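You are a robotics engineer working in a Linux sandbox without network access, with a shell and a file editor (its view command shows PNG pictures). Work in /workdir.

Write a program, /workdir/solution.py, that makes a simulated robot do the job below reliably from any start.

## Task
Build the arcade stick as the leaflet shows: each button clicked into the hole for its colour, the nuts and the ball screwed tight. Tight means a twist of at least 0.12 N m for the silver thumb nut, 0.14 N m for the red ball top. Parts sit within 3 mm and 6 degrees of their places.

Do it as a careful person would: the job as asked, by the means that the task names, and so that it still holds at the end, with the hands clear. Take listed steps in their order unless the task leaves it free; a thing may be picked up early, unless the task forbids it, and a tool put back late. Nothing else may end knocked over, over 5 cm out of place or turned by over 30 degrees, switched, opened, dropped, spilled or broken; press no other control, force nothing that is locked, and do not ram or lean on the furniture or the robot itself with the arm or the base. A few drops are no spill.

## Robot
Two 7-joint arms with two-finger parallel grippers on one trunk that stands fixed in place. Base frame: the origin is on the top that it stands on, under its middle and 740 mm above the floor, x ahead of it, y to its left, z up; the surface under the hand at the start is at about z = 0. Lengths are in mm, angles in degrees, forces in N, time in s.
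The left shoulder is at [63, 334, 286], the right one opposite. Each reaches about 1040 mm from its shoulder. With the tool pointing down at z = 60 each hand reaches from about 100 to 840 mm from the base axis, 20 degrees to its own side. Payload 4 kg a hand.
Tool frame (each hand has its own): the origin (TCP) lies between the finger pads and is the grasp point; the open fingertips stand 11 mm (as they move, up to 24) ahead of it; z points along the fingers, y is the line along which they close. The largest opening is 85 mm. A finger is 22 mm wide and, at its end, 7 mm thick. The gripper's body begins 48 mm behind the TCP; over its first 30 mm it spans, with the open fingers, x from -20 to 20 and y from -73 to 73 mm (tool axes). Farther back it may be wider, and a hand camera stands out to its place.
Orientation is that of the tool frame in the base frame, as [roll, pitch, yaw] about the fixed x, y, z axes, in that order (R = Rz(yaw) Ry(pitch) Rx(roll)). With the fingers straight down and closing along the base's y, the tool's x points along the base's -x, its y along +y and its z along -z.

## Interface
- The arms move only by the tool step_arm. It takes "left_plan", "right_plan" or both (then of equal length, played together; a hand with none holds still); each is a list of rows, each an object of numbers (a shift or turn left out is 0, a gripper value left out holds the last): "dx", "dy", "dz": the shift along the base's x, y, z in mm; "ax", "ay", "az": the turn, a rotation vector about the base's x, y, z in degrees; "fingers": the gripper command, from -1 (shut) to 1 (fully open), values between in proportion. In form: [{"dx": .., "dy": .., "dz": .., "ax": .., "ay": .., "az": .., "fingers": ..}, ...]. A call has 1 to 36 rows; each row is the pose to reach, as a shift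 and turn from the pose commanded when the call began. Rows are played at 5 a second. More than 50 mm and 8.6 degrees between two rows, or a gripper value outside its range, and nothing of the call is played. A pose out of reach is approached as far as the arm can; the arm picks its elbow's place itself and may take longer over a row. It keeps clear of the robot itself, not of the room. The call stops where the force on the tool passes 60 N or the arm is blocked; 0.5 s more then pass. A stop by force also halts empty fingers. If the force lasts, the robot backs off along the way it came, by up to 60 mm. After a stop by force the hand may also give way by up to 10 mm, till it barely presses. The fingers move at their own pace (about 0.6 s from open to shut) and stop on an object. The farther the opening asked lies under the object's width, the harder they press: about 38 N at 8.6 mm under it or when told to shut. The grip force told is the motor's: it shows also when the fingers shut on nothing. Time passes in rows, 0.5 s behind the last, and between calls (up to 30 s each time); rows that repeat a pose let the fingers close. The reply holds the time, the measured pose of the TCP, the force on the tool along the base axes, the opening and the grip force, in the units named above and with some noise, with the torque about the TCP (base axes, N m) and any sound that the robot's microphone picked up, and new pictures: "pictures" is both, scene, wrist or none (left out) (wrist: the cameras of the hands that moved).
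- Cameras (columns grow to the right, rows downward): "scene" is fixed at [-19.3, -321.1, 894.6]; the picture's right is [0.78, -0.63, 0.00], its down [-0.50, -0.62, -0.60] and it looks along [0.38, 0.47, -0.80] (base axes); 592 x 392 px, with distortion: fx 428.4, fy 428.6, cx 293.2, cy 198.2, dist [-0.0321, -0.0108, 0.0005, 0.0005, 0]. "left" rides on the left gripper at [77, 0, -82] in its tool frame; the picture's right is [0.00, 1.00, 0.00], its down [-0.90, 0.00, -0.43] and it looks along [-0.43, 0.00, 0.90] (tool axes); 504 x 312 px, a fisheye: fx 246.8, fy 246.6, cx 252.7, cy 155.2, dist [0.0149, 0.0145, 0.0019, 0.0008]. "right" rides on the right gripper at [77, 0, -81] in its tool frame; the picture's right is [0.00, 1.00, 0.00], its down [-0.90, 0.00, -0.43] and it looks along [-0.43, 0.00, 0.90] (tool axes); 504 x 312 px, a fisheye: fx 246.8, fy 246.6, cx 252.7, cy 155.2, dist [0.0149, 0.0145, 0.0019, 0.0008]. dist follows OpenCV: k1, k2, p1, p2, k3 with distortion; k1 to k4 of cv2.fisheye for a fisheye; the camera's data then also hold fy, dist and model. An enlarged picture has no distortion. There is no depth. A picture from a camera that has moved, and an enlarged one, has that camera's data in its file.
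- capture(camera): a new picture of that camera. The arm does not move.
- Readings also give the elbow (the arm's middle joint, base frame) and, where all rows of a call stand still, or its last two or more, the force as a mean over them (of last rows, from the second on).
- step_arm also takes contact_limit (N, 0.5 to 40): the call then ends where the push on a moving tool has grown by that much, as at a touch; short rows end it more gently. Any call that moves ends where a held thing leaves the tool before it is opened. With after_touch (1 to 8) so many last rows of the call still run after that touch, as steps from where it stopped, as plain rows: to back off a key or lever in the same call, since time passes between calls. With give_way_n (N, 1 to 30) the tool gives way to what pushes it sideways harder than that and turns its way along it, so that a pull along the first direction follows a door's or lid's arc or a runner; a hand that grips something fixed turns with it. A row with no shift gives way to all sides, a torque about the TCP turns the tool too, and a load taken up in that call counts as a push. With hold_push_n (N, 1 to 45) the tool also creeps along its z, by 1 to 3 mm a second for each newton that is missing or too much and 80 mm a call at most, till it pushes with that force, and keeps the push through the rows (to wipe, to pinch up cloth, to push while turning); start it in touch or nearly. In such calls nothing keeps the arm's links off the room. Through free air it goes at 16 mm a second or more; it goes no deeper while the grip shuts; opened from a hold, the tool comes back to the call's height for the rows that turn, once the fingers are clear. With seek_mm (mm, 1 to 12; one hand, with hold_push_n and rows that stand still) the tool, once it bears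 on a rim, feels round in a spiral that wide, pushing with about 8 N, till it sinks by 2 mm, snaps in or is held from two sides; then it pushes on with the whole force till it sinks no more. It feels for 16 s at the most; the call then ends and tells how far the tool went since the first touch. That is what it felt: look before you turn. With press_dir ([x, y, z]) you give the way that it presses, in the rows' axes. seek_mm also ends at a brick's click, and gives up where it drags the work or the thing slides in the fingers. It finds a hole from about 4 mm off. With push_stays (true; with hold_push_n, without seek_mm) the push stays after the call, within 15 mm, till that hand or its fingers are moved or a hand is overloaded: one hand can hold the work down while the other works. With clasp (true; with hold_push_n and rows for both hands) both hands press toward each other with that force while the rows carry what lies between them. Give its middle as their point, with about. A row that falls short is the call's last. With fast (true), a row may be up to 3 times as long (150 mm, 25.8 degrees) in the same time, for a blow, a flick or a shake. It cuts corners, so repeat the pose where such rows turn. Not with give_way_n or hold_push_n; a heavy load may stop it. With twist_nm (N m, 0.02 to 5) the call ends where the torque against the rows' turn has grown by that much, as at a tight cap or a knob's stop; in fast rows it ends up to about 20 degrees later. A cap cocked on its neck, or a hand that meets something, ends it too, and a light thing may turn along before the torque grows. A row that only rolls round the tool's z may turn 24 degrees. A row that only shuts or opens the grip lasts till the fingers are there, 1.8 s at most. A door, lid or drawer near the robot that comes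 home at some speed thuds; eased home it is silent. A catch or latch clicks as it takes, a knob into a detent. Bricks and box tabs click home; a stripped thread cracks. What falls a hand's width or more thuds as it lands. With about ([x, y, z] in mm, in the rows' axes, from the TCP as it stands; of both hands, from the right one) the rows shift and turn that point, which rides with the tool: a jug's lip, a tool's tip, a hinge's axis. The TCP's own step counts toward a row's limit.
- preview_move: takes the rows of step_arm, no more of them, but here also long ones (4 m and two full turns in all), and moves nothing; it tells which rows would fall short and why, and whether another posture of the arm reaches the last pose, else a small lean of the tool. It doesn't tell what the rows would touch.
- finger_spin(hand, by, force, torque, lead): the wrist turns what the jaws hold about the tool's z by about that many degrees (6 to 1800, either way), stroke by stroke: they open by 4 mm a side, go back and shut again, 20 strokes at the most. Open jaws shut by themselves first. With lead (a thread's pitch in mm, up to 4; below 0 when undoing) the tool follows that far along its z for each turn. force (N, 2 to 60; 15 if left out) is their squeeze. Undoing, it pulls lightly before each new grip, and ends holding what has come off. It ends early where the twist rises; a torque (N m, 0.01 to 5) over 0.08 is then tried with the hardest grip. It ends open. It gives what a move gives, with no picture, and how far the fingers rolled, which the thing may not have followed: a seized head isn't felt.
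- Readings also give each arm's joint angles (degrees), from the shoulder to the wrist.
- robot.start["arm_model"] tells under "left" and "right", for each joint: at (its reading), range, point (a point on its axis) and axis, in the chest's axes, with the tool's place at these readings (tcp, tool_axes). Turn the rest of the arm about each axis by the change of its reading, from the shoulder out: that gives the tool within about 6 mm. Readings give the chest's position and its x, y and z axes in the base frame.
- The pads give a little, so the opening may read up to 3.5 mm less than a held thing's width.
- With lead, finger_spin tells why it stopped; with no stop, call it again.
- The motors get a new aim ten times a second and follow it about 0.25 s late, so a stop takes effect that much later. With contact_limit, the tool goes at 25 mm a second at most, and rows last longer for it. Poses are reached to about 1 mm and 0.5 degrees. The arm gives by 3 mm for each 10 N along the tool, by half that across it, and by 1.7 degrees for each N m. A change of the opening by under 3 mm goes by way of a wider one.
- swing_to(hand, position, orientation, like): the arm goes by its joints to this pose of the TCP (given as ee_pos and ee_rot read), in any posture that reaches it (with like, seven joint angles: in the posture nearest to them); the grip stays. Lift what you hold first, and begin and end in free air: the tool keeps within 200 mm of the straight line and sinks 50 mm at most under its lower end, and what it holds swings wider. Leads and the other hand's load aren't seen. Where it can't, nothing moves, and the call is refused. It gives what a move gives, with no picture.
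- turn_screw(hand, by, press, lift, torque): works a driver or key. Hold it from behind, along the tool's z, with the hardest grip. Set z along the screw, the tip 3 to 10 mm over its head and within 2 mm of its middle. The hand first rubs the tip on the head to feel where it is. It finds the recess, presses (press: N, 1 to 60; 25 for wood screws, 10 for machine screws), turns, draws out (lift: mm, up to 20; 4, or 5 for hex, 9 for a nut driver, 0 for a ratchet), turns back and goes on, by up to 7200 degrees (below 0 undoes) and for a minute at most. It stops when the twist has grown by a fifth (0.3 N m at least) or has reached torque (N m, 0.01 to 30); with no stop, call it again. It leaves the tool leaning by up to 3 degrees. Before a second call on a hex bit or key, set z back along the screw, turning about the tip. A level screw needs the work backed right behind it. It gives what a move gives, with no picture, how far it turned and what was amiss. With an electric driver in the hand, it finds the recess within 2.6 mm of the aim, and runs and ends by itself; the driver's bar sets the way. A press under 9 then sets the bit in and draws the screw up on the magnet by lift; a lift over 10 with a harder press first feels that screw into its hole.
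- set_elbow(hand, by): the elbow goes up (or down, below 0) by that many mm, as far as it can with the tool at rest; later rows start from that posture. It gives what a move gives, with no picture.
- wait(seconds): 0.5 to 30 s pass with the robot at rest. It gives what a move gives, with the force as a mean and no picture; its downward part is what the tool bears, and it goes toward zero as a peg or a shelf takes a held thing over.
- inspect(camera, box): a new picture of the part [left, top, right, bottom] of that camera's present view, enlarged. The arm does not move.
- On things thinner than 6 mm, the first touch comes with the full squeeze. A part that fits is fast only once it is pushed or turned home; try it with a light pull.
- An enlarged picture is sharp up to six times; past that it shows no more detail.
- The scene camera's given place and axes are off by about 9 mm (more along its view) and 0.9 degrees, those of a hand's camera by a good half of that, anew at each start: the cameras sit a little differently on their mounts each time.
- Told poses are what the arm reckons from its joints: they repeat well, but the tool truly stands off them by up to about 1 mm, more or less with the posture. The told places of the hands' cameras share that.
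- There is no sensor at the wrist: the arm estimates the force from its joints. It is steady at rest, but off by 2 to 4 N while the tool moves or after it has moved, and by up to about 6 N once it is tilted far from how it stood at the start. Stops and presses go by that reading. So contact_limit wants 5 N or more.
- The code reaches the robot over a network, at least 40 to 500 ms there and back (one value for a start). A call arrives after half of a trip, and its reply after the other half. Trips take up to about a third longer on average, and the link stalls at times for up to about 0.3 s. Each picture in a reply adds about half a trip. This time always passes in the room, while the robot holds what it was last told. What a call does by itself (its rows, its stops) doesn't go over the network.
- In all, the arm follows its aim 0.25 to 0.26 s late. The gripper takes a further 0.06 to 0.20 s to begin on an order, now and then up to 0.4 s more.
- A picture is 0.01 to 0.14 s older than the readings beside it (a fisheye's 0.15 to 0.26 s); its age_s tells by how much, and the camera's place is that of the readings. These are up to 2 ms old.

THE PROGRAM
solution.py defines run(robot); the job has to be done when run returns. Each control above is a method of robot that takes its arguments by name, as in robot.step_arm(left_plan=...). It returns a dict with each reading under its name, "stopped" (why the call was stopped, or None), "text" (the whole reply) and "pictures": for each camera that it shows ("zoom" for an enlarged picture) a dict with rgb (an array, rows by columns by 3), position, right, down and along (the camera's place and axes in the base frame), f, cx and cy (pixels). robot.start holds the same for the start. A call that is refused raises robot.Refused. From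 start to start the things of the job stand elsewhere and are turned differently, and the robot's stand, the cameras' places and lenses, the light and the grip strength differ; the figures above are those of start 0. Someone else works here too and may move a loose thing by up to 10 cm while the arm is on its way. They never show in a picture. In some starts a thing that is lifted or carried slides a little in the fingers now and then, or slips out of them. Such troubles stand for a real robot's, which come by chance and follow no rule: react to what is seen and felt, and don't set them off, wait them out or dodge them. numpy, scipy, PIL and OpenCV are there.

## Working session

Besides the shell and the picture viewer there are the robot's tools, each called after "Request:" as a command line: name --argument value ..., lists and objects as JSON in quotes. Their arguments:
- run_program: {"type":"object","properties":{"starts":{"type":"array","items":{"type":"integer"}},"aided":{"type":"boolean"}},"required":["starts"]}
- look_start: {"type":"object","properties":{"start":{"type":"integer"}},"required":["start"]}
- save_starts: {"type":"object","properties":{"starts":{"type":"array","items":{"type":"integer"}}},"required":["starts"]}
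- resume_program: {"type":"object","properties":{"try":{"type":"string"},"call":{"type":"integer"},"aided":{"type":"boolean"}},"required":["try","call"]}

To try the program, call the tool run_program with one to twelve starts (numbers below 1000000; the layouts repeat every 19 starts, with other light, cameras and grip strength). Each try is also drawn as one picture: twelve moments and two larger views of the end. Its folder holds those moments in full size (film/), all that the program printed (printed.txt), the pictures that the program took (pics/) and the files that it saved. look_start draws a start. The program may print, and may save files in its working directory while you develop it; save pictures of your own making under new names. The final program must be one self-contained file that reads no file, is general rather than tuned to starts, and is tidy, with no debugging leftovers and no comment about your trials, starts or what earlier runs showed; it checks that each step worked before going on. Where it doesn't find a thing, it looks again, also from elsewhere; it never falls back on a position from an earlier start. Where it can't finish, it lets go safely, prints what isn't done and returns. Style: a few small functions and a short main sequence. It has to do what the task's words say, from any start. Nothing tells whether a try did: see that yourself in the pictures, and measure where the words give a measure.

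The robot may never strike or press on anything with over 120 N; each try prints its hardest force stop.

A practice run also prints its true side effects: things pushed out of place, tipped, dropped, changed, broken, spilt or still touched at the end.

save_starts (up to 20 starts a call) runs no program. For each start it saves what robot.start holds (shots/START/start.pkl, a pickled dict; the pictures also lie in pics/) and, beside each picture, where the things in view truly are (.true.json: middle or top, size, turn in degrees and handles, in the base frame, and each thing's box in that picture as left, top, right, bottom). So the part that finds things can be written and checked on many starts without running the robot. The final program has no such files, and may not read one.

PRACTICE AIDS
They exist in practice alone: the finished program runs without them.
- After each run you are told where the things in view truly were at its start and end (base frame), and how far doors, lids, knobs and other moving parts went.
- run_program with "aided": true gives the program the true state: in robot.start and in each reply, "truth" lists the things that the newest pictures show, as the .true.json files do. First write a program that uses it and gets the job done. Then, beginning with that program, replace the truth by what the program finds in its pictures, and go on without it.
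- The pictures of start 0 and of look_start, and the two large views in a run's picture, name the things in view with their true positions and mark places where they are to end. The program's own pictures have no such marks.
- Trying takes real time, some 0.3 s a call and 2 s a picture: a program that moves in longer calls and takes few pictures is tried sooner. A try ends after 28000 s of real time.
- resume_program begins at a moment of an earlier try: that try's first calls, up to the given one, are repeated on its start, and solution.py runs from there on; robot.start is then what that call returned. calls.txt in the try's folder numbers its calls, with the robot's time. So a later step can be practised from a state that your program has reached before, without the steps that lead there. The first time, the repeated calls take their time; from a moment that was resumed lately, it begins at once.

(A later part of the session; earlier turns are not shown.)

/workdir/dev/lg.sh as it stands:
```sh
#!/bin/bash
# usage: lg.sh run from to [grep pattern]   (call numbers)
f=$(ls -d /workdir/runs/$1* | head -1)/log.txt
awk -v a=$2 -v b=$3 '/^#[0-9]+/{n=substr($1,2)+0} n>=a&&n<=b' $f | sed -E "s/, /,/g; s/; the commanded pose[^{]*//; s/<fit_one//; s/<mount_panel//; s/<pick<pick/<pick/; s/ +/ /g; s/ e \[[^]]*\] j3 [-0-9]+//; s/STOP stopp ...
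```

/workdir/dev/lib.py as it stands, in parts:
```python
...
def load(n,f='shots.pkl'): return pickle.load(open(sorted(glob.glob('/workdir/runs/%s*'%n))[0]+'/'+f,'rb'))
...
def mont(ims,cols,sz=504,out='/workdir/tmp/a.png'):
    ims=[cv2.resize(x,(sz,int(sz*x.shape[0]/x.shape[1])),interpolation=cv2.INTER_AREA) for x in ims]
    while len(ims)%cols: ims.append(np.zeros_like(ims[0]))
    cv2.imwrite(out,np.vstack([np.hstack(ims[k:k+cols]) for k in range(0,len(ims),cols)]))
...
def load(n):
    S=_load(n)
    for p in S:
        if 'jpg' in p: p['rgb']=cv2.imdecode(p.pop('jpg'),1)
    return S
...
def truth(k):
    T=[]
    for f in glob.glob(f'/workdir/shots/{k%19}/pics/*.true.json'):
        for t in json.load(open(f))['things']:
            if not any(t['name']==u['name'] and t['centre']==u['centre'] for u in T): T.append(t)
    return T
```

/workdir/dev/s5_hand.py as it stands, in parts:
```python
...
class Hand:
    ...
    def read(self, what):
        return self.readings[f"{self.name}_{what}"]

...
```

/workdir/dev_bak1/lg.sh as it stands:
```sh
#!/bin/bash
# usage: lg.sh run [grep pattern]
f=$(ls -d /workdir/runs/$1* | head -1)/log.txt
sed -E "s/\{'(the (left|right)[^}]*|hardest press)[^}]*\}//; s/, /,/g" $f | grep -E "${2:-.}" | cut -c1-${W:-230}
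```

```bash
cd /workdir; for r in 017_start19 017_start20 017_start24 017_start29; do echo == $r; W=150 dev/lg.sh $r 0 2000 'PICK|SETBACK|left the tool|thud' | sed -E 's/\[[^]]*\] F.* w / w /' | cut -c1-130 | head -44; done
```

```text
== 017_start19
== PICK thumb nut [438.5 65. 0. ] right 0
== PICK thumb nut [419. 138.5 0. ] right 0
== PICK thumb nut [444.5 255.5 0. ] right 0
== PICK thumb nut [488. 393.5 0. ] left 0
!! SETBACK pick<pick the fingers did not close on a thumb nut
== PICK thumb nut [449. 345.5 0. ] left 1
!! SETBACK descend<pick the left hand met something on its way down
== PICK thumb nut [449. 345.5 0. ] left 2
== PICK black button [416. 195.5 0. ] left 0
== PICK black button [465.5 126.5 0. ] left 0
#231 press<lower<insert l t 493.7 [325.7,161.3,85.4]  w 0.0 23.4 j7 100 STOP the held thing left the tool{'the l
!! SETBACK check_load<insert the black button slipped out of the fingers
== PICK black button [221. -19. 0.] left 1
!! SETBACK descend<lower<insert the left hand met something on its way down
== PICK black button [435. 230. 0.] left 2
!! SETBACK descend<lower<insert the left hand met something on its way down
== PICK black button [435. 230. 0.] left 3
!! SETBACK descend<lower<insert the left hand met something on its way down
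== PICK black button [435. 230. 0.] left 4
!! SETBACK descend<lower<insert the left hand met something on its way down
== 017_start20
== PICK thumb nut [519.5 15.5 0. ] right 0
== PICK thumb nut [501.5 74. 0. ] right 0
== PICK thumb nut [506. 129.5 0. ] right 0
== PICK thumb nut [465.5 141.5 0. ] right 0
== PICK black button [440. -8.5 0. ] right 0
== PICK black button [450.5 216.5 0. ] right 0
== PICK black button [447.5 78.5 0. ] right 0
== PICK black button [450.5 357.5 0. ] left 0
!! SETBACK pick<pick the black button is not where it was
== PICK black button [146. 90.5 0. ] right 1
== PICK red button [ 204.5 -136. 0. ] right 0
#320 rise<pick r t 621.3 [202.5,-130.5,170.8]  w 0.0 31.8 j7 39 {'heard': 'thud'}
#321 swing<travel<approach r t 622.6 [202.6,-130.3,170.3]  w 0.0 31.9 j7 39 STOP the held thing left the tool{'sto
!! SETBACK swing<travel<approach stopped (right hand): the held thing left the tool
== PICK red button [ 108.5 -151. 0. ] left 1
#347 swing<travel<approach l t 681.0 [330.8,263.4,171.6]  w 0.0 31.5 j7 -80 STOP the held thing left the tool{'hear
!! SETBACK swing<travel<approach stopped (left hand): the held thing left the tool
!! SETBACK fit_one no red button is to be seen within reach
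!! SETBACK fit_one no red button is to be seen within reach
!! SETBACK fit_one no red button is to be seen within reach
== 017_start24
== PICK thumb nut [510.5 161. 0. ] right 0
== PICK thumb nut [522.5 338. 0. ] left 0
== PICK thumb nut [515. 300.5 0. ] left 0
== PICK thumb nut [518. 224. 0.] left 0
== PICK black button [465.5 335. 0. ] left 0
== PICK black button [437. 276.5 0. ] left 0
!! SETBACK pick<pick the black button is not where it was
== PICK black button [501.5 243.5 0. ] left 1
== PICK black button [446. 141.5 0. ] left 0
== PICK black button [450.5 224. 0. ] left 0
== PICK red button [117.5 77. 0. ] left 0
== PICK red button [510.5 0.5 0. ] left 0
!! SETBACK pick<pick the red button is not where it was
== PICK red button [510.5 -1. 0. ] left 1
!! SETBACK pick<pick the fingers did not close on a red button
== PICK red button [510.5 -1. 0. ] left 2
!! SETBACK pick<pick the red button is not where it was
== PICK red button [510.5 -1. 0. ] left 3
!! SETBACK pick<pick the red button is not where it was
== PICK red button [510.5 -1. 0. ] left 4
!! SETBACK pick<pick the fingers did not close on a red button
== 017_start29
== PICK thumb nut [350. 69.5 0. ] right 0
!! SETBACK swing<travel<approach no way for the right arm: it found no way there; nothing moved
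!! SETBACK swing<travel<approach no way for the right arm: it found no way there; nothing moved
!! SETBACK swing<travel<approach no way for the right arm: it found no way there; nothing moved
!! SETBACK swing<travel<approach no way for the right arm: it found no way there; nothing moved
!! SETBACK swing<travel<approach no way for the right arm: it found no way there; nothing moved
!! SETBACK swing<travel<approach no way for the right arm: it found no way there; nothing moved
!! SETBACK swing<travel<approach no way for the right arm: it found no way there; nothing moved
!! SETBACK swing<travel<approach no way for the right arm: it found no way there; nothing moved
!! SETBACK approach<insert the right hand finds no way down
== PICK thumb nut [402.5 204.5 0. ] right 1
!! SETBACK swing<travel<approach no way for the right arm: it found no way there; nothing moved
!! SETBACK swing<travel<approach no way for the right arm: it found no way there; nothing moved
!! SETBACK swing<travel<approach no way for the right arm: it found no way there; nothing moved
!! SETBACK swing<travel<approach no way for the right arm: it found no way there; nothing moved
!! SETBACK swing<travel<approach no way for the right arm: it found no way there; nothing moved
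!! SETBACK swing<travel<approach no way for the right arm: it found no way there; nothing moved
!! SETBACK swing<travel<approach no way for the right arm: it found no way there; nothing moved
!! SETBACK swing<travel<approach no way for the right arm: it found no way there; nothing moved
!! SETBACK approach<insert the right hand finds no way down
== PICK thumb nut [ 15. 155. 0.] right 2
!! SETBACK swing<travel<approach no way for the right arm: it found no way there; nothing moved
!! SETBACK swing<travel<approach no way for the right arm: it found no way there; nothing moved
!! SETBACK swing<travel<approach no way for the right arm: it found no way there; nothing moved
!! SETBACK swing<travel<approach no way for the right arm: it found no way there; nothing moved
!! SETBACK swing<travel<approach no way for the right arm: it found no way there; nothing moved
!! SETBACK swing<travel<approach no way for the right arm: it found no way there; nothing moved
!! SETBACK swing<travel<approach no way for the right arm: it found no way there; nothing moved
!! SETBACK swing<travel<approach no way for the right arm: it found no way there; nothing moved
!! SETBACK approach<insert the right hand finds no way down
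== PICK thumb nut [ 15. 155. 0.] right 3
!! SETBACK swing<travel<approach no way for the right arm: it found no way there; nothing moved
!! SETBACK swing<travel<approach no way for the right arm: it found no way there; nothing moved
!! SETBACK swing<travel<approach no way for the right arm: it found no way there; nothing moved
!! SETBACK swing<travel<approach no way for the right arm: it found no way there; nothing moved
!! SETBACK swing<travel<approach no way for the right arm: it found no way there; nothing moved
!! SETBACK swing<travel<approach no way for the right arm: it found no way there; nothing moved
!! SETBACK swing<travel<approach no way for the right arm: it found no way there; nothing moved
!! SETBACK swing<travel<approach no way for the right arm: it found no way there; nothing moved
!! SETBACK approach<insert the right hand finds no way down
== PICK thumb nut [ 15. 155. 0.] right 4
!! SETBACK swing<travel<approach no way for the right arm: it found no way there; nothing moved
!! SETBACK swing<travel<approach no way for the right arm: it found no way there; nothing moved
!! SETBACK swing<travel<approach no way for the right arm: it found no way there; nothing moved
```

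```bash
cd /workdir; grep -h "finger_spin" runs/*/calls.txt | wc -l; for r in 003 004 005 006 008 009 010 011 012 013 018 019 020; do f=$(ls -d runs/${r}*); grep -B1 "finger_spin" $f/calls.txt | awk -v r=$r '{if($4=="finger_spin") printf "%s:%s dt=%.0f ", r,$1,$2-p; p=$2} END{print ""}'; done; grep -h -i -E "rolled|stroke" runs/0*/printed.txt runs/018*/log.txt runs/019*/log.txt | grep -v "<stroke" | cut -c1-420 | head -30
```

```text
10








012:111 dt=64 012:113 dt=70 012:115 dt=36 
013:145 dt=66 013:147 dt=60 013:149 dt=53 
018:212 dt=14 018:213 dt=14 018:214 dt=57 

020:273 dt=6 
#9 strokes r t 340.1 [341.4, 256.8, 77.7] [179.9, -0.3, 139.3] F [0.8, 0.4, 0.8] w 28.1 0.0 e [342, -55, 435] j3 -60 j7 50  
#14 strokes r t 349.2 [342.6, 256.5, 78.3] [-179.8, -0.2, 139.4] F [1.4, 0.1, 0.7] w 27.5 0.0 e [340, -54, 436] j3 -59 j7 51  
#19 strokes r t 358.8 [341.8, 256.5, 78.0] [180.0, 0.1, 138.9] F [0.0, -0.2, 0.5] w 27.5 0.1 e [340, -54, 436] j3 -59 j7 50  
#24 strokes r t 368.6 [341.0, 256.9, 78.1] [180.0, 0.1, 139.1] F [0.6, 0.2, -0.8] w 27.5 0.0 e [339, -53, 436] j3 -59 j7 50  
#29 strokes r t 378.4 [341.0, 256.3, 78.0] [-180.0, 0.2, 139.4] F [0.3, 0.4, -1.1] w 27.5 0.1 e [339, -54, 437] j3 -58 j7 50  
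#53 strokes r t 428.0 [198.9, 36.7, 78.6] [-179.9, 12.2, 114.1] F [1.2, -0.3, -0.4] w 27.5 0.1 e [125, -93, 627] j3 1 j7 33  
#58 strokes r t 437.7 [199.6, 36.8, 79.0] [179.9, 11.8, 113.8] F [1.0, -0.6, -0.1] w 27.5 0.1 e [125, -94, 628] j3 2 j7 32  
#63 strokes r t 447.5 [200.0, 37.5, 78.7] [-180.0, 11.9, 113.7] F [1.0, 0.2, 0.8] w 27.5 0.0 e [127, -94, 628] j3 1 j7 32  
#68 strokes r t 456.7 [200.4, 36.8, 78.2] [179.7, 12.0, 113.9] F [0.5, -0.7, 0.8] w 27.5 0.1 e [125, -94, 628] j3 1 j7 32  
#76  r t 488.1 [200.5, 254.5, 77.5] [179.8, 0.0, -63.3] F [1.6, 0.2, 0.8] w 29.3 0.0 e [111, -2, 544] j3 12 j7 -132  {'fingers rolled': 100.0, 'strokes': 2}
#77  r t 502.0 [199.7, 255.7, 77.2] [179.8, -0.1, -103.5] F [0.9, 0.1, -0.8] w 29.3 0.0 e [83, 6, 538] j3 22 j7 -167  {'fingers rolled': 100.0, 'strokes': 2}
#78  r t 558.7 [199.9, 254.8, 76.2] [179.9, 0.4, -83.4] F [0.6, 0.7, 0.8] w 29.3 0.0 e [84, 5, 540] j3 22 j7 -147  {'fingers rolled': 700.0, 'strokes': 5}
    if stroke(foot,grip,heading,144,12.1,14.5,twist_nm=0.2): log('STOPPED',k); break
  File "solution.py", line 1347, in stroke
```

```bash
cd /workdir; ls runs/012_start0 runs/013_start0; grep -i -E "spin|roll|stroke" runs/012_start0/printed.txt runs/013_start0/printed.txt | cut -c1-520 | head -20; W=220 dev/lg.sh 018 70 82; W=200 dev/lg.sh 020 120 145 | cut -c1-170
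```

```text
runs/012_start0:
calls.txt
film
film.png
log.txt
pics
printed.txt
shots.pkl
solution.py

runs/013_start0:
calls.txt
film
film.png
log.txt
pics
printed.txt
shots.pkl
solution.py
#70 rise r t 459.3 [200.6,36.6,170.2] [179.7,11.9,113.9] F [0.4,-1.5,-0.8] w 27.5 0.0 j7 34 
#71 grip<rise r t 460.7 [200.6,36.7,169.8] [179.7,12.0,113.9] F [0.1,-1.7,0.0] w 85.3 0.1 j7 34 
#72 swing<travel<goto r t 468.3 [199.1,254.7,170.2] [179.9,-0.2,-23.3] F [1.3,-0.5,0.4] w 85.3 0.0 j7 -99 
#73 shot 4 check_panel<goto
 align check_panel<goto [271.4 145.01 52. -89.68] q0.76 d[-0.58 -0.13 -0.26]
#74 descend<goto r t 472.2 [199.8,255.2,97.1] [-180.0,0.2,-23.3] F [0.7,-0.3,-0.1] w 29.9 0.0 j7 -99 
#75 descend<goto r t 473.9 [199.9,255.7,77.4] [-179.9,0.3,-23.3] F [-0.6,0.3,-0.2] w 29.9 0.1 j7 -99 
#76 r t 488.1 [200.5,254.5,77.5] [179.8,0.0,-63.3] F [1.6,0.2,0.8] w 29.3 0.0 j7 -132 {'fingers rolled': 100.0,'strokes': 2}
 torque spin [-0.09,0.34,-0.05] [1.6,0.2,0.8] [82.0,51.9,11.8,68.9,-10.9,60.4,-132.5]
#77 r t 502.0 [199.7,255.7,77.2] [179.8,-0.1,-103.5] F [0.9,0.1,-0.8] w 29.3 0.0 j7 -167 {'fingers rolled': 100.0,'strokes': 2}
 torque spin [-0.07,0.14,-0.02] [0.9,0.1,-0.8] [87.1,52.9,22.3,69.0,-20.2,61.8,-166.9]
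#78 r t 558.7 [199.9,254.8,76.2] [179.9,0.4,-83.4] F [0.6,0.7,0.8] w 29.3 0.0 j7 -147 {'fingers rolled': 700.0,'strokes': 5}
 torque spin [-0.33,0.12,-0.09] [0.6,0.7,0.8] [87.0,52.5,21.9,70.0,-20.1,60.8,-146.6]
#79 rise r t 559.9 [199.6,254.3,91.4] [179.9,0.5,-83.4] F [0.8,0.1,0.2] w 29.3 0.1 j7 -147 
#80 rise r t 561.4 [199.7,255.0,170.3] [179.9,0.4,-83.4] F [0.2,0.7,-0.7] w 29.3 0.0 j7 -149 
#81 grip<rise r t 562.6 [199.6,255.0,170.0] [179.9,0.4,-83.4] F [0.3,1.0,-0.7] w 84.7 0.1 j7 -149 
#82 grip<release<free_hands r t 563.5 [199.6,255.0,170.0] [179.9,0.4,-83.4] F [0.1,0.9,-0.6] w 84.7 0.0 j7 -149 
#120 turn<stroke r t 601.9 [340.1,253.8,77.4] [-179.7,0.5,139.4] F [0.5,-1.0,-0.1] w 28.1 0.0 j7 68 
#121 grip<stroke r t 603.4 [341.6,255.7,77.1] [-180.0,0.5,139.2] F [2.7,4.0,-0.7] w 20.0 29.0 j7 68 
#122 turn<stroke r t 605.6 [342.8,256.2,77.0] [180.0,-0.3,115.6] F [3.7,4.4,0.5] w 19.7 28.5 j7 47 
 tz -0.14 28.5
#123 mean<stroke r t 606.8 [342.8,256.1,77.0] [-180.0,-0.4,115.5] F [3.4,4.4,0.6] w 19.7 28.6 j7 47 
#124 mean<stroke r t 607.9 [342.8,256.1,77.0] [-180.0,-0.4,115.5] F [3.8,4.7,0.5] w 19.7 28.5 j7 47 
#125 mean<stroke r t 609.1 [342.8,256.1,77.0] [-179.9,-0.4,115.5] F [3.8,4.0,0.4] w 19.7 28.7 j7 47 
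 TZ end [-0.08,-0.15,-0.04] 28.7
#126 shot 5 nut<stroke
 NUT [([344.0,254.0,59.0],-58.0)]
#127 grip<stroke r t 610.8 [342.9,256.1,77.1] [-179.9,-0.4,115.5] F [0.6,-0.7,0.9] w 27.5 0.1 j7 47 
#128 turn<stroke r t 612.0 [338.9,255.2,78.9] [-179.7,0.2,139.3] F [0.0,0.0,0.4] w 27.5 0.1 j7 68 
#129 grip<stroke r t 613.3 [340.6,256.5,79.6] [-180.0,0.2,139.2] F [1.7,3.6,-0.5] w 19.7 28.9 j7 68 
#130 turn<stroke r t 617.1 [346.8,256.6,79.6] [-179.7,-0.7,49.0] F [6.9,3.2,0.8] w 19.1 28.9 j7 -13 
 tz -0.06 28.9
#131 mean<stroke r t 618.3 [346.8,256.6,79.6] [-179.8,-0.8,49.0] F [6.6,3.0,1.3] w 19.1 29.2 j7 -13 
#132 mean<stroke r t 619.4 [346.8,256.6,79.6] [-179.8,-0.8,49.0] F [6.4,3.2,1.1] w 19.1 28.7 j7 -13 
#133 mean<stroke r t 620.5 [346.8,256.6,79.6] [-179.8,-0.8,49.0] F [6.4,3.2,1.3] w 19.1 28.7 j7 -13 
 TZ end [-0.06,-0.08,-0.08] 28.7
#134 shot 6 nut<stroke
 NUT [([344.0,254.0,59.0],-147.0)]
#135 grip<stroke r t 622.4 [346.9,256.6,79.5] [-179.8,-0.8,48.9] F [0.2,0.2,0.7] w 27.5 0.1 j7 -13 
#136 turn<stroke r t 625.5 [335.2,256.0,75.8] [-179.7,0.8,139.6] F [0.2,0.1,1.6] w 27.5 0.3 j7 67 
#137 r t 631.4 [341.4,260.8,76.4] [179.5,0.9,99.5] F [0.7,-0.4,-0.9] w 29.6 0.1 j7 31 {'fingers rolled': 40.0,'strokes': 1}
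#138 shot 7 nut
 NUT [([344.0,254.0,59.0],-135.0)]
#139 rise r t 632.9 [341.2,261.5,90.8] [179.6,0.9,99.5] F [1.0,0.2,-1.1] w 29.6 0.1 j7 31 
#140 rise r t 634.2 [341.5,260.7,170.0] [179.5,0.9,99.5] F [0.5,-0.5,-0.9] w 29.6 0.1 j7 32 
#141 grip<rise r t 635.5 [341.6,260.8,169.9] [179.5,0.9,99.5] F [0.4,-0.4,-0.7] w 85.3 0.0 j7 32 
#142 shot 8 is_fitted
 search_near is_fitted [343.44 255.41 52. -89.79] s0.70
#143 shot 9 is_fitted
 search_near is_fitted [343.44 256.91 56.5 -89.79] s0.73
#144 grip<release<free_hands r t 636.8 [341.6,260.8,169.9] [179.5,0.9,99.5] F [0.4,-0.3,-0.4] w 85.3 0.1 j7 32 
#145 swing<stand_ready r t 640.0 [359.7,-200.1,380.2] [179.8,-0.2,57.8] F [0.1,0.5,0.0] w 85.3 0.1 j7 35 
real 976.4087748527527 cpu 1.817866248
```

```bash
cd /workdir; for d in runs/014* runs/017*; do echo $d $(tail -1 $d/calls.txt) $(grep "^real" $d/log.txt) $(stat -c %y $d/calls.txt | cut -c12-19); done; python3 - <<'E'
exec(open('/workdir/dev/lib.py').read())
for n in ('012','013'):
    S=load(n); print(n,[(i,p.get('tag','')[:20]) for i,p in enumerate(S)])
E
```

```text
runs/014_start19 100 151.1 s inspect real 203.89072799682617 00:00:00
runs/014_start20 99 147.7 s inspect real 215.184565782547 00:00:00
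runs/014_start21 100 147.6 s inspect real 210.15215754508972 00:00:00
runs/014_start22 99 140.4 s inspect real 209.18673086166382 00:00:00
runs/014_start23 99 136.6 s inspect real 202.66668486595154 00:00:00
runs/014_start24 99 171.3 s inspect real 227.0118088722229 00:00:00
runs/014_start25 99 182.3 s inspect real 247.28835248947144 00:00:00
runs/014_start26 99 136.1 s inspect real 213.97784614562988 00:00:00
runs/014_start27 99 151.1 s inspect real 208.31637454032898 00:00:00
runs/014_start28 99 130.6 s inspect real 198.3869664669037 00:00:00
runs/014_start29 99 149.0 s inspect real 222.70170736312866 00:00:00
runs/014_start30 99 154.2 s inspect real 218.08370184898376 00:00:00
runs/017_start19 347 704.6 s swing_to real 931.3027427196503 cpu 58.558051362 00:00:00
runs/017_start20 437 887.4 s swing_to real 1163.9279475212097 cpu 71.58141155 00:00:00
runs/017_start24 353 743.5 s swing_to real 932.7985596656799 cpu 60.961384627 00:00:00
runs/017_start29 173 423.1 s swing_to real 558.4592609405518 cpu 73.305390451 00:00:00
012 [(0, 'look<closeup'), (1, 'look'), (2, 'look'), (3, 'look'), (4, 'look'), (5, 'look'), (6, 'look'), (7, 'look'), (8, 'look'), (9, 'look<closeup'), (10, 'look'), (11, 'look'), (12, 'look<closeup'), (13, 'look'), (14, 'look'), (15, 'look'), (16, 'look'), (17, 'look'), (18, 'look'), (19, 'look'), (20, 'look')]
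013 [(0, 'look<closeup'), (1, 'look'), (2, 'look'), (3, 'look'), (4, 'look'), (5, 'look'), (6, 'look<closeup'), (7, 'look'), (8, 'look'), (9, 'look'), (10, 'look'), (11, 'look'), (12, 'look<closeup'), (13, 'look'), (14, 'look'), (15, 'look'), (16, 'look'), (17, 'look'), (18, 'look'), (19, 'look'), (20, 'look')]
```

```bash
cd /workdir; python3 - <<'E'
exec(open('/workdir/dev/lib.py').read())
A=load('012');B=load('013')
ims=[np.ascontiguousarray(p['rgb'][::-1,::-1,::-1]) for p in (A[0],A[9],A[12],B[0],B[6],B[12])]
mont(ims,3,420)
E
```

```text
(no output)
```

View /workdir/tmp/a.png

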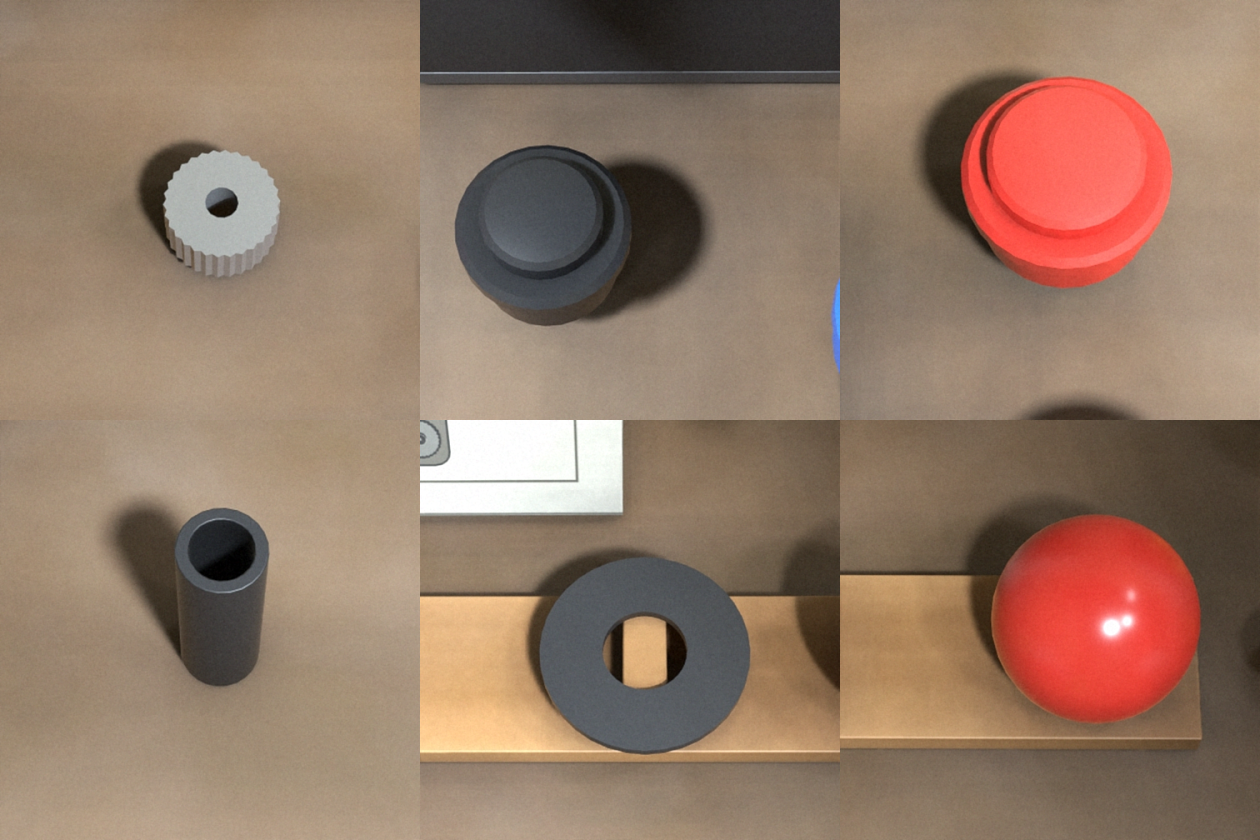

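```bash
cd /workdir; python3 - <<'E'
exec(open('/workdir/dev/lib.py').read())
for k in range(19):
    T=truth(k); print(k,[(t['name'][:9],[int(v) for v in t['centre']]) for t in T if any(w in t['name'] for w in ('ball','disc','sleeve'))])
print({t['name']:t['size'] for k in range(19) for t in truth(k)})
E
tail -30 runs/013_start0/printed.txt | cut -c1-200; grep -v "^ " runs/013_start0/log.txt | cut -c1-190 | tail -50
```

```text
0 [('lever sle', [247, -98, 21]), ('dust disc', [464, -70, 15])]
1 [('lever sle', [184, 0, 21]), ('dust disc', [512, -96, 15])]
2 [('lever sle', [497, 54, 21]), ('dust disc', [511, -52, 15])]
3 [('lever sle', [560, -167, 21]), ('dust disc', [513, -53, 15])]
4 [('lever sle', [326, -15, 21]), ('dust disc', [513, -37, 15])]
5 [('lever sle', [166, 205, 21]), ('dust disc', [512, 53, 15])]
6 [('lever sle', [474, -163, 27]), ('dust disc', [462, -96, 15])]
7 [('lever sle', [265, -150, 21]), ('dust disc', [462, -96, 15])]
8 [('lever sle', [517, -89, 27]), ('dust disc', [505, -42, 15])]
9 [('lever sle', [570, -166, 21]), ('dust disc', [462, -96, 15])]
10 [('lever sle', [173, 7, 21]), ('dust disc', [414, 99, 15])]
11 [('lever sle', [444, -138, 21]), ('dust disc', [512, -46, 15])]
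12 [('lever sle', [511, 177, 21]), ('dust disc', [512, -47, 15])]
13 [('lever sle', [418, 208, 21]), ('dust disc', [458, -10, 15])]
14 [('lever sle', [496, -194, 21]), ('dust disc', [462, -82, 15])]
15 [('lever sle', [421, 67, 21]), ('dust disc', [512, 53, 15])]
16 [('lever sle', [497, 5, 27]), ('dust disc', [512, -46, 15])]
17 [('lever sle', [164, -93, 21]), ('dust disc', [459, -96, 15])]
18 [('lever sle', [383, 306, 21]), ('dust disc', [462, 16, 15])]
{'arcade stick case': [250.0, 170.0, 94.0], 'button panel': [250.0, 170.0, 4.0], 'lever sleeve': [14.0, 14.0, 42.0], 'dust disc': [38.0, 38.0, 2.0], 'silver thumb nut': [20.0, 20.0, 13.0], 'red arcade button': [33.0, 33.0, 34.0], 'yellow arcade button': [33.0, 33.0, 34.0], 'green arcade button': [33.0, 33.0, 34.0], 'blue arcade button': [33.0, 33.0, 34.0]}
right_torque: [0.1, -0.16, -0.24]
right_gripper_width: 50.7
right_grip_force: 0.0
right_joint angles: [84.7, 49.0, 29.9, 71.0, -23.9, 65.5, -164.3]
right_elbow: [95.8, -12.1, 559.9]
chest position: [0.1, 0.1, 285.9]
chest axes: [[1.0, 0.0, 0.0], [0.0, 1.0, 0.0], [0.0, 0.0, 1.0]]
fingers rolled: 710.0
strokes: 5
#56 shot 18 look
#57  r t 381.2 [263.8, 224.1, 121.1] [179.4, -0.5, 61.6] F [-0.2, -0.7, -2.4] w 51.2 0.1 e [202, -53, 569] j7 -16 the twist at the wrist rose to the torque asked for {'fingers rolled': 424.0
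time: 381.2
left_ee_pos: [300.9, 339.6, 540.0]
left_ee_rot: [179.9, 0.0, -90.1]
left_force: [-0.8, 1.9, -1.1]
left_mean force: [-0.75, 2.21, -1.12]
left_torque: [-0.34, -0.09, 0.01]
left_gripper_width: 84.8
left_grip_force: 0.0
left_joint angles: [-11.4, -5.0, -7.3, 67.6, -0.7, 117.5, 93.9]
left_elbow: [21.8, 328.0, 705.1]
right_ee_pos: [263.8, 224.1, 121.1]
right_ee_rot: [179.4, -0.5, 61.6]
right_force: [-0.2, -0.7, -2.4]
right_mean force: [-0.46, -0.57, -2.41]
right_torque: [0.14, -0.07, -0.19]
right_gripper_width: 51.2
right_grip_force: 0.1
right_joint angles: [63.8, 47.9, -12.5, 69.5, 11.1, 63.4, -15.6]
right_elbow: [202.1, -53.0, 569.1]
chest position: [0.1, 0.1, 285.9]
chest axes: [[1.0, 0.0, 0.0], [0.0, 1.0, 0.0], [0.0, 0.0, 1.0]]
fingers rolled: 424.0
strokes: 5
stopped: the twist at the wrist rose to the torque asked for
#58 shot 19 look
#59 grip r t 382.5 [263.7, 224.2, 121.2] [179.4, -0.5, 61.7] F [-0.5, -0.5, -2.6] w 33.5 37.8 e [202, -53, 569] j7 -16  
#60  r t 383.6 [263.7, 224.2, 121.2] [179.5, -0.5, 60.6] F [-0.2, -0.8, -1.9] w 33.5 37.8 e [202, -53, 569] j7 -16  
[0.17, -0.07, 0.08] [179.5, -0.5, 60.6]
#61  r t 384.8 [263.7, 224.2, 121.2] [179.5, -0.5, 59.1] F [-0.2, -1.0, -2.2] w 33.5 37.8 e [201, -53, 569] j7 -18  
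[0.18, -0.13, 0.2] [179.5, -0.5, 59.1]
#62  r t 386.0 [263.7, 224.2, 121.2] [179.4, -0.5, 57.6] F [-0.5, -0.8, -2.5] w 33.5 37.7 e [200, -52, 570] j7 -19  
[0.29, -0.13, 0.29] [179.4, -0.5, 57.6]
#63  r t 387.1 [263.3, 223.9, 121.5] [179.2, -0.5, 56.7] F [-1.4, -0.9, -2.2] w 33.5 37.6 e [198, -52, 569] j7 -20  
[0.14, -0.27, 0.62] [179.2, -0.5, 56.7]
#64 grip r t 388.3 [263.4, 223.8, 121.4] [179.2, -0.5, 55.7] F [-1.4, -0.5, -1.8] w 49.9 0.3 e [198, -51, 570] j7 -21  
#65 move<shift r t 389.9 [263.5, 223.8, 201.1] [179.2, -0.5, 55.8] F [-0.2, -0.9, -1.5] w 49.9 0.1 e [188, -71, 592] j7 -20  
#66 grip r t 391.1 [263.7, 223.9, 201.4] [179.2, -0.5, 55.7] F [-0.4, -1.1, -1.7] w 85.3 0.0 e [188, -71, 592] j7 -20  
#67 shot 20 look
real 479.77414178848267
```

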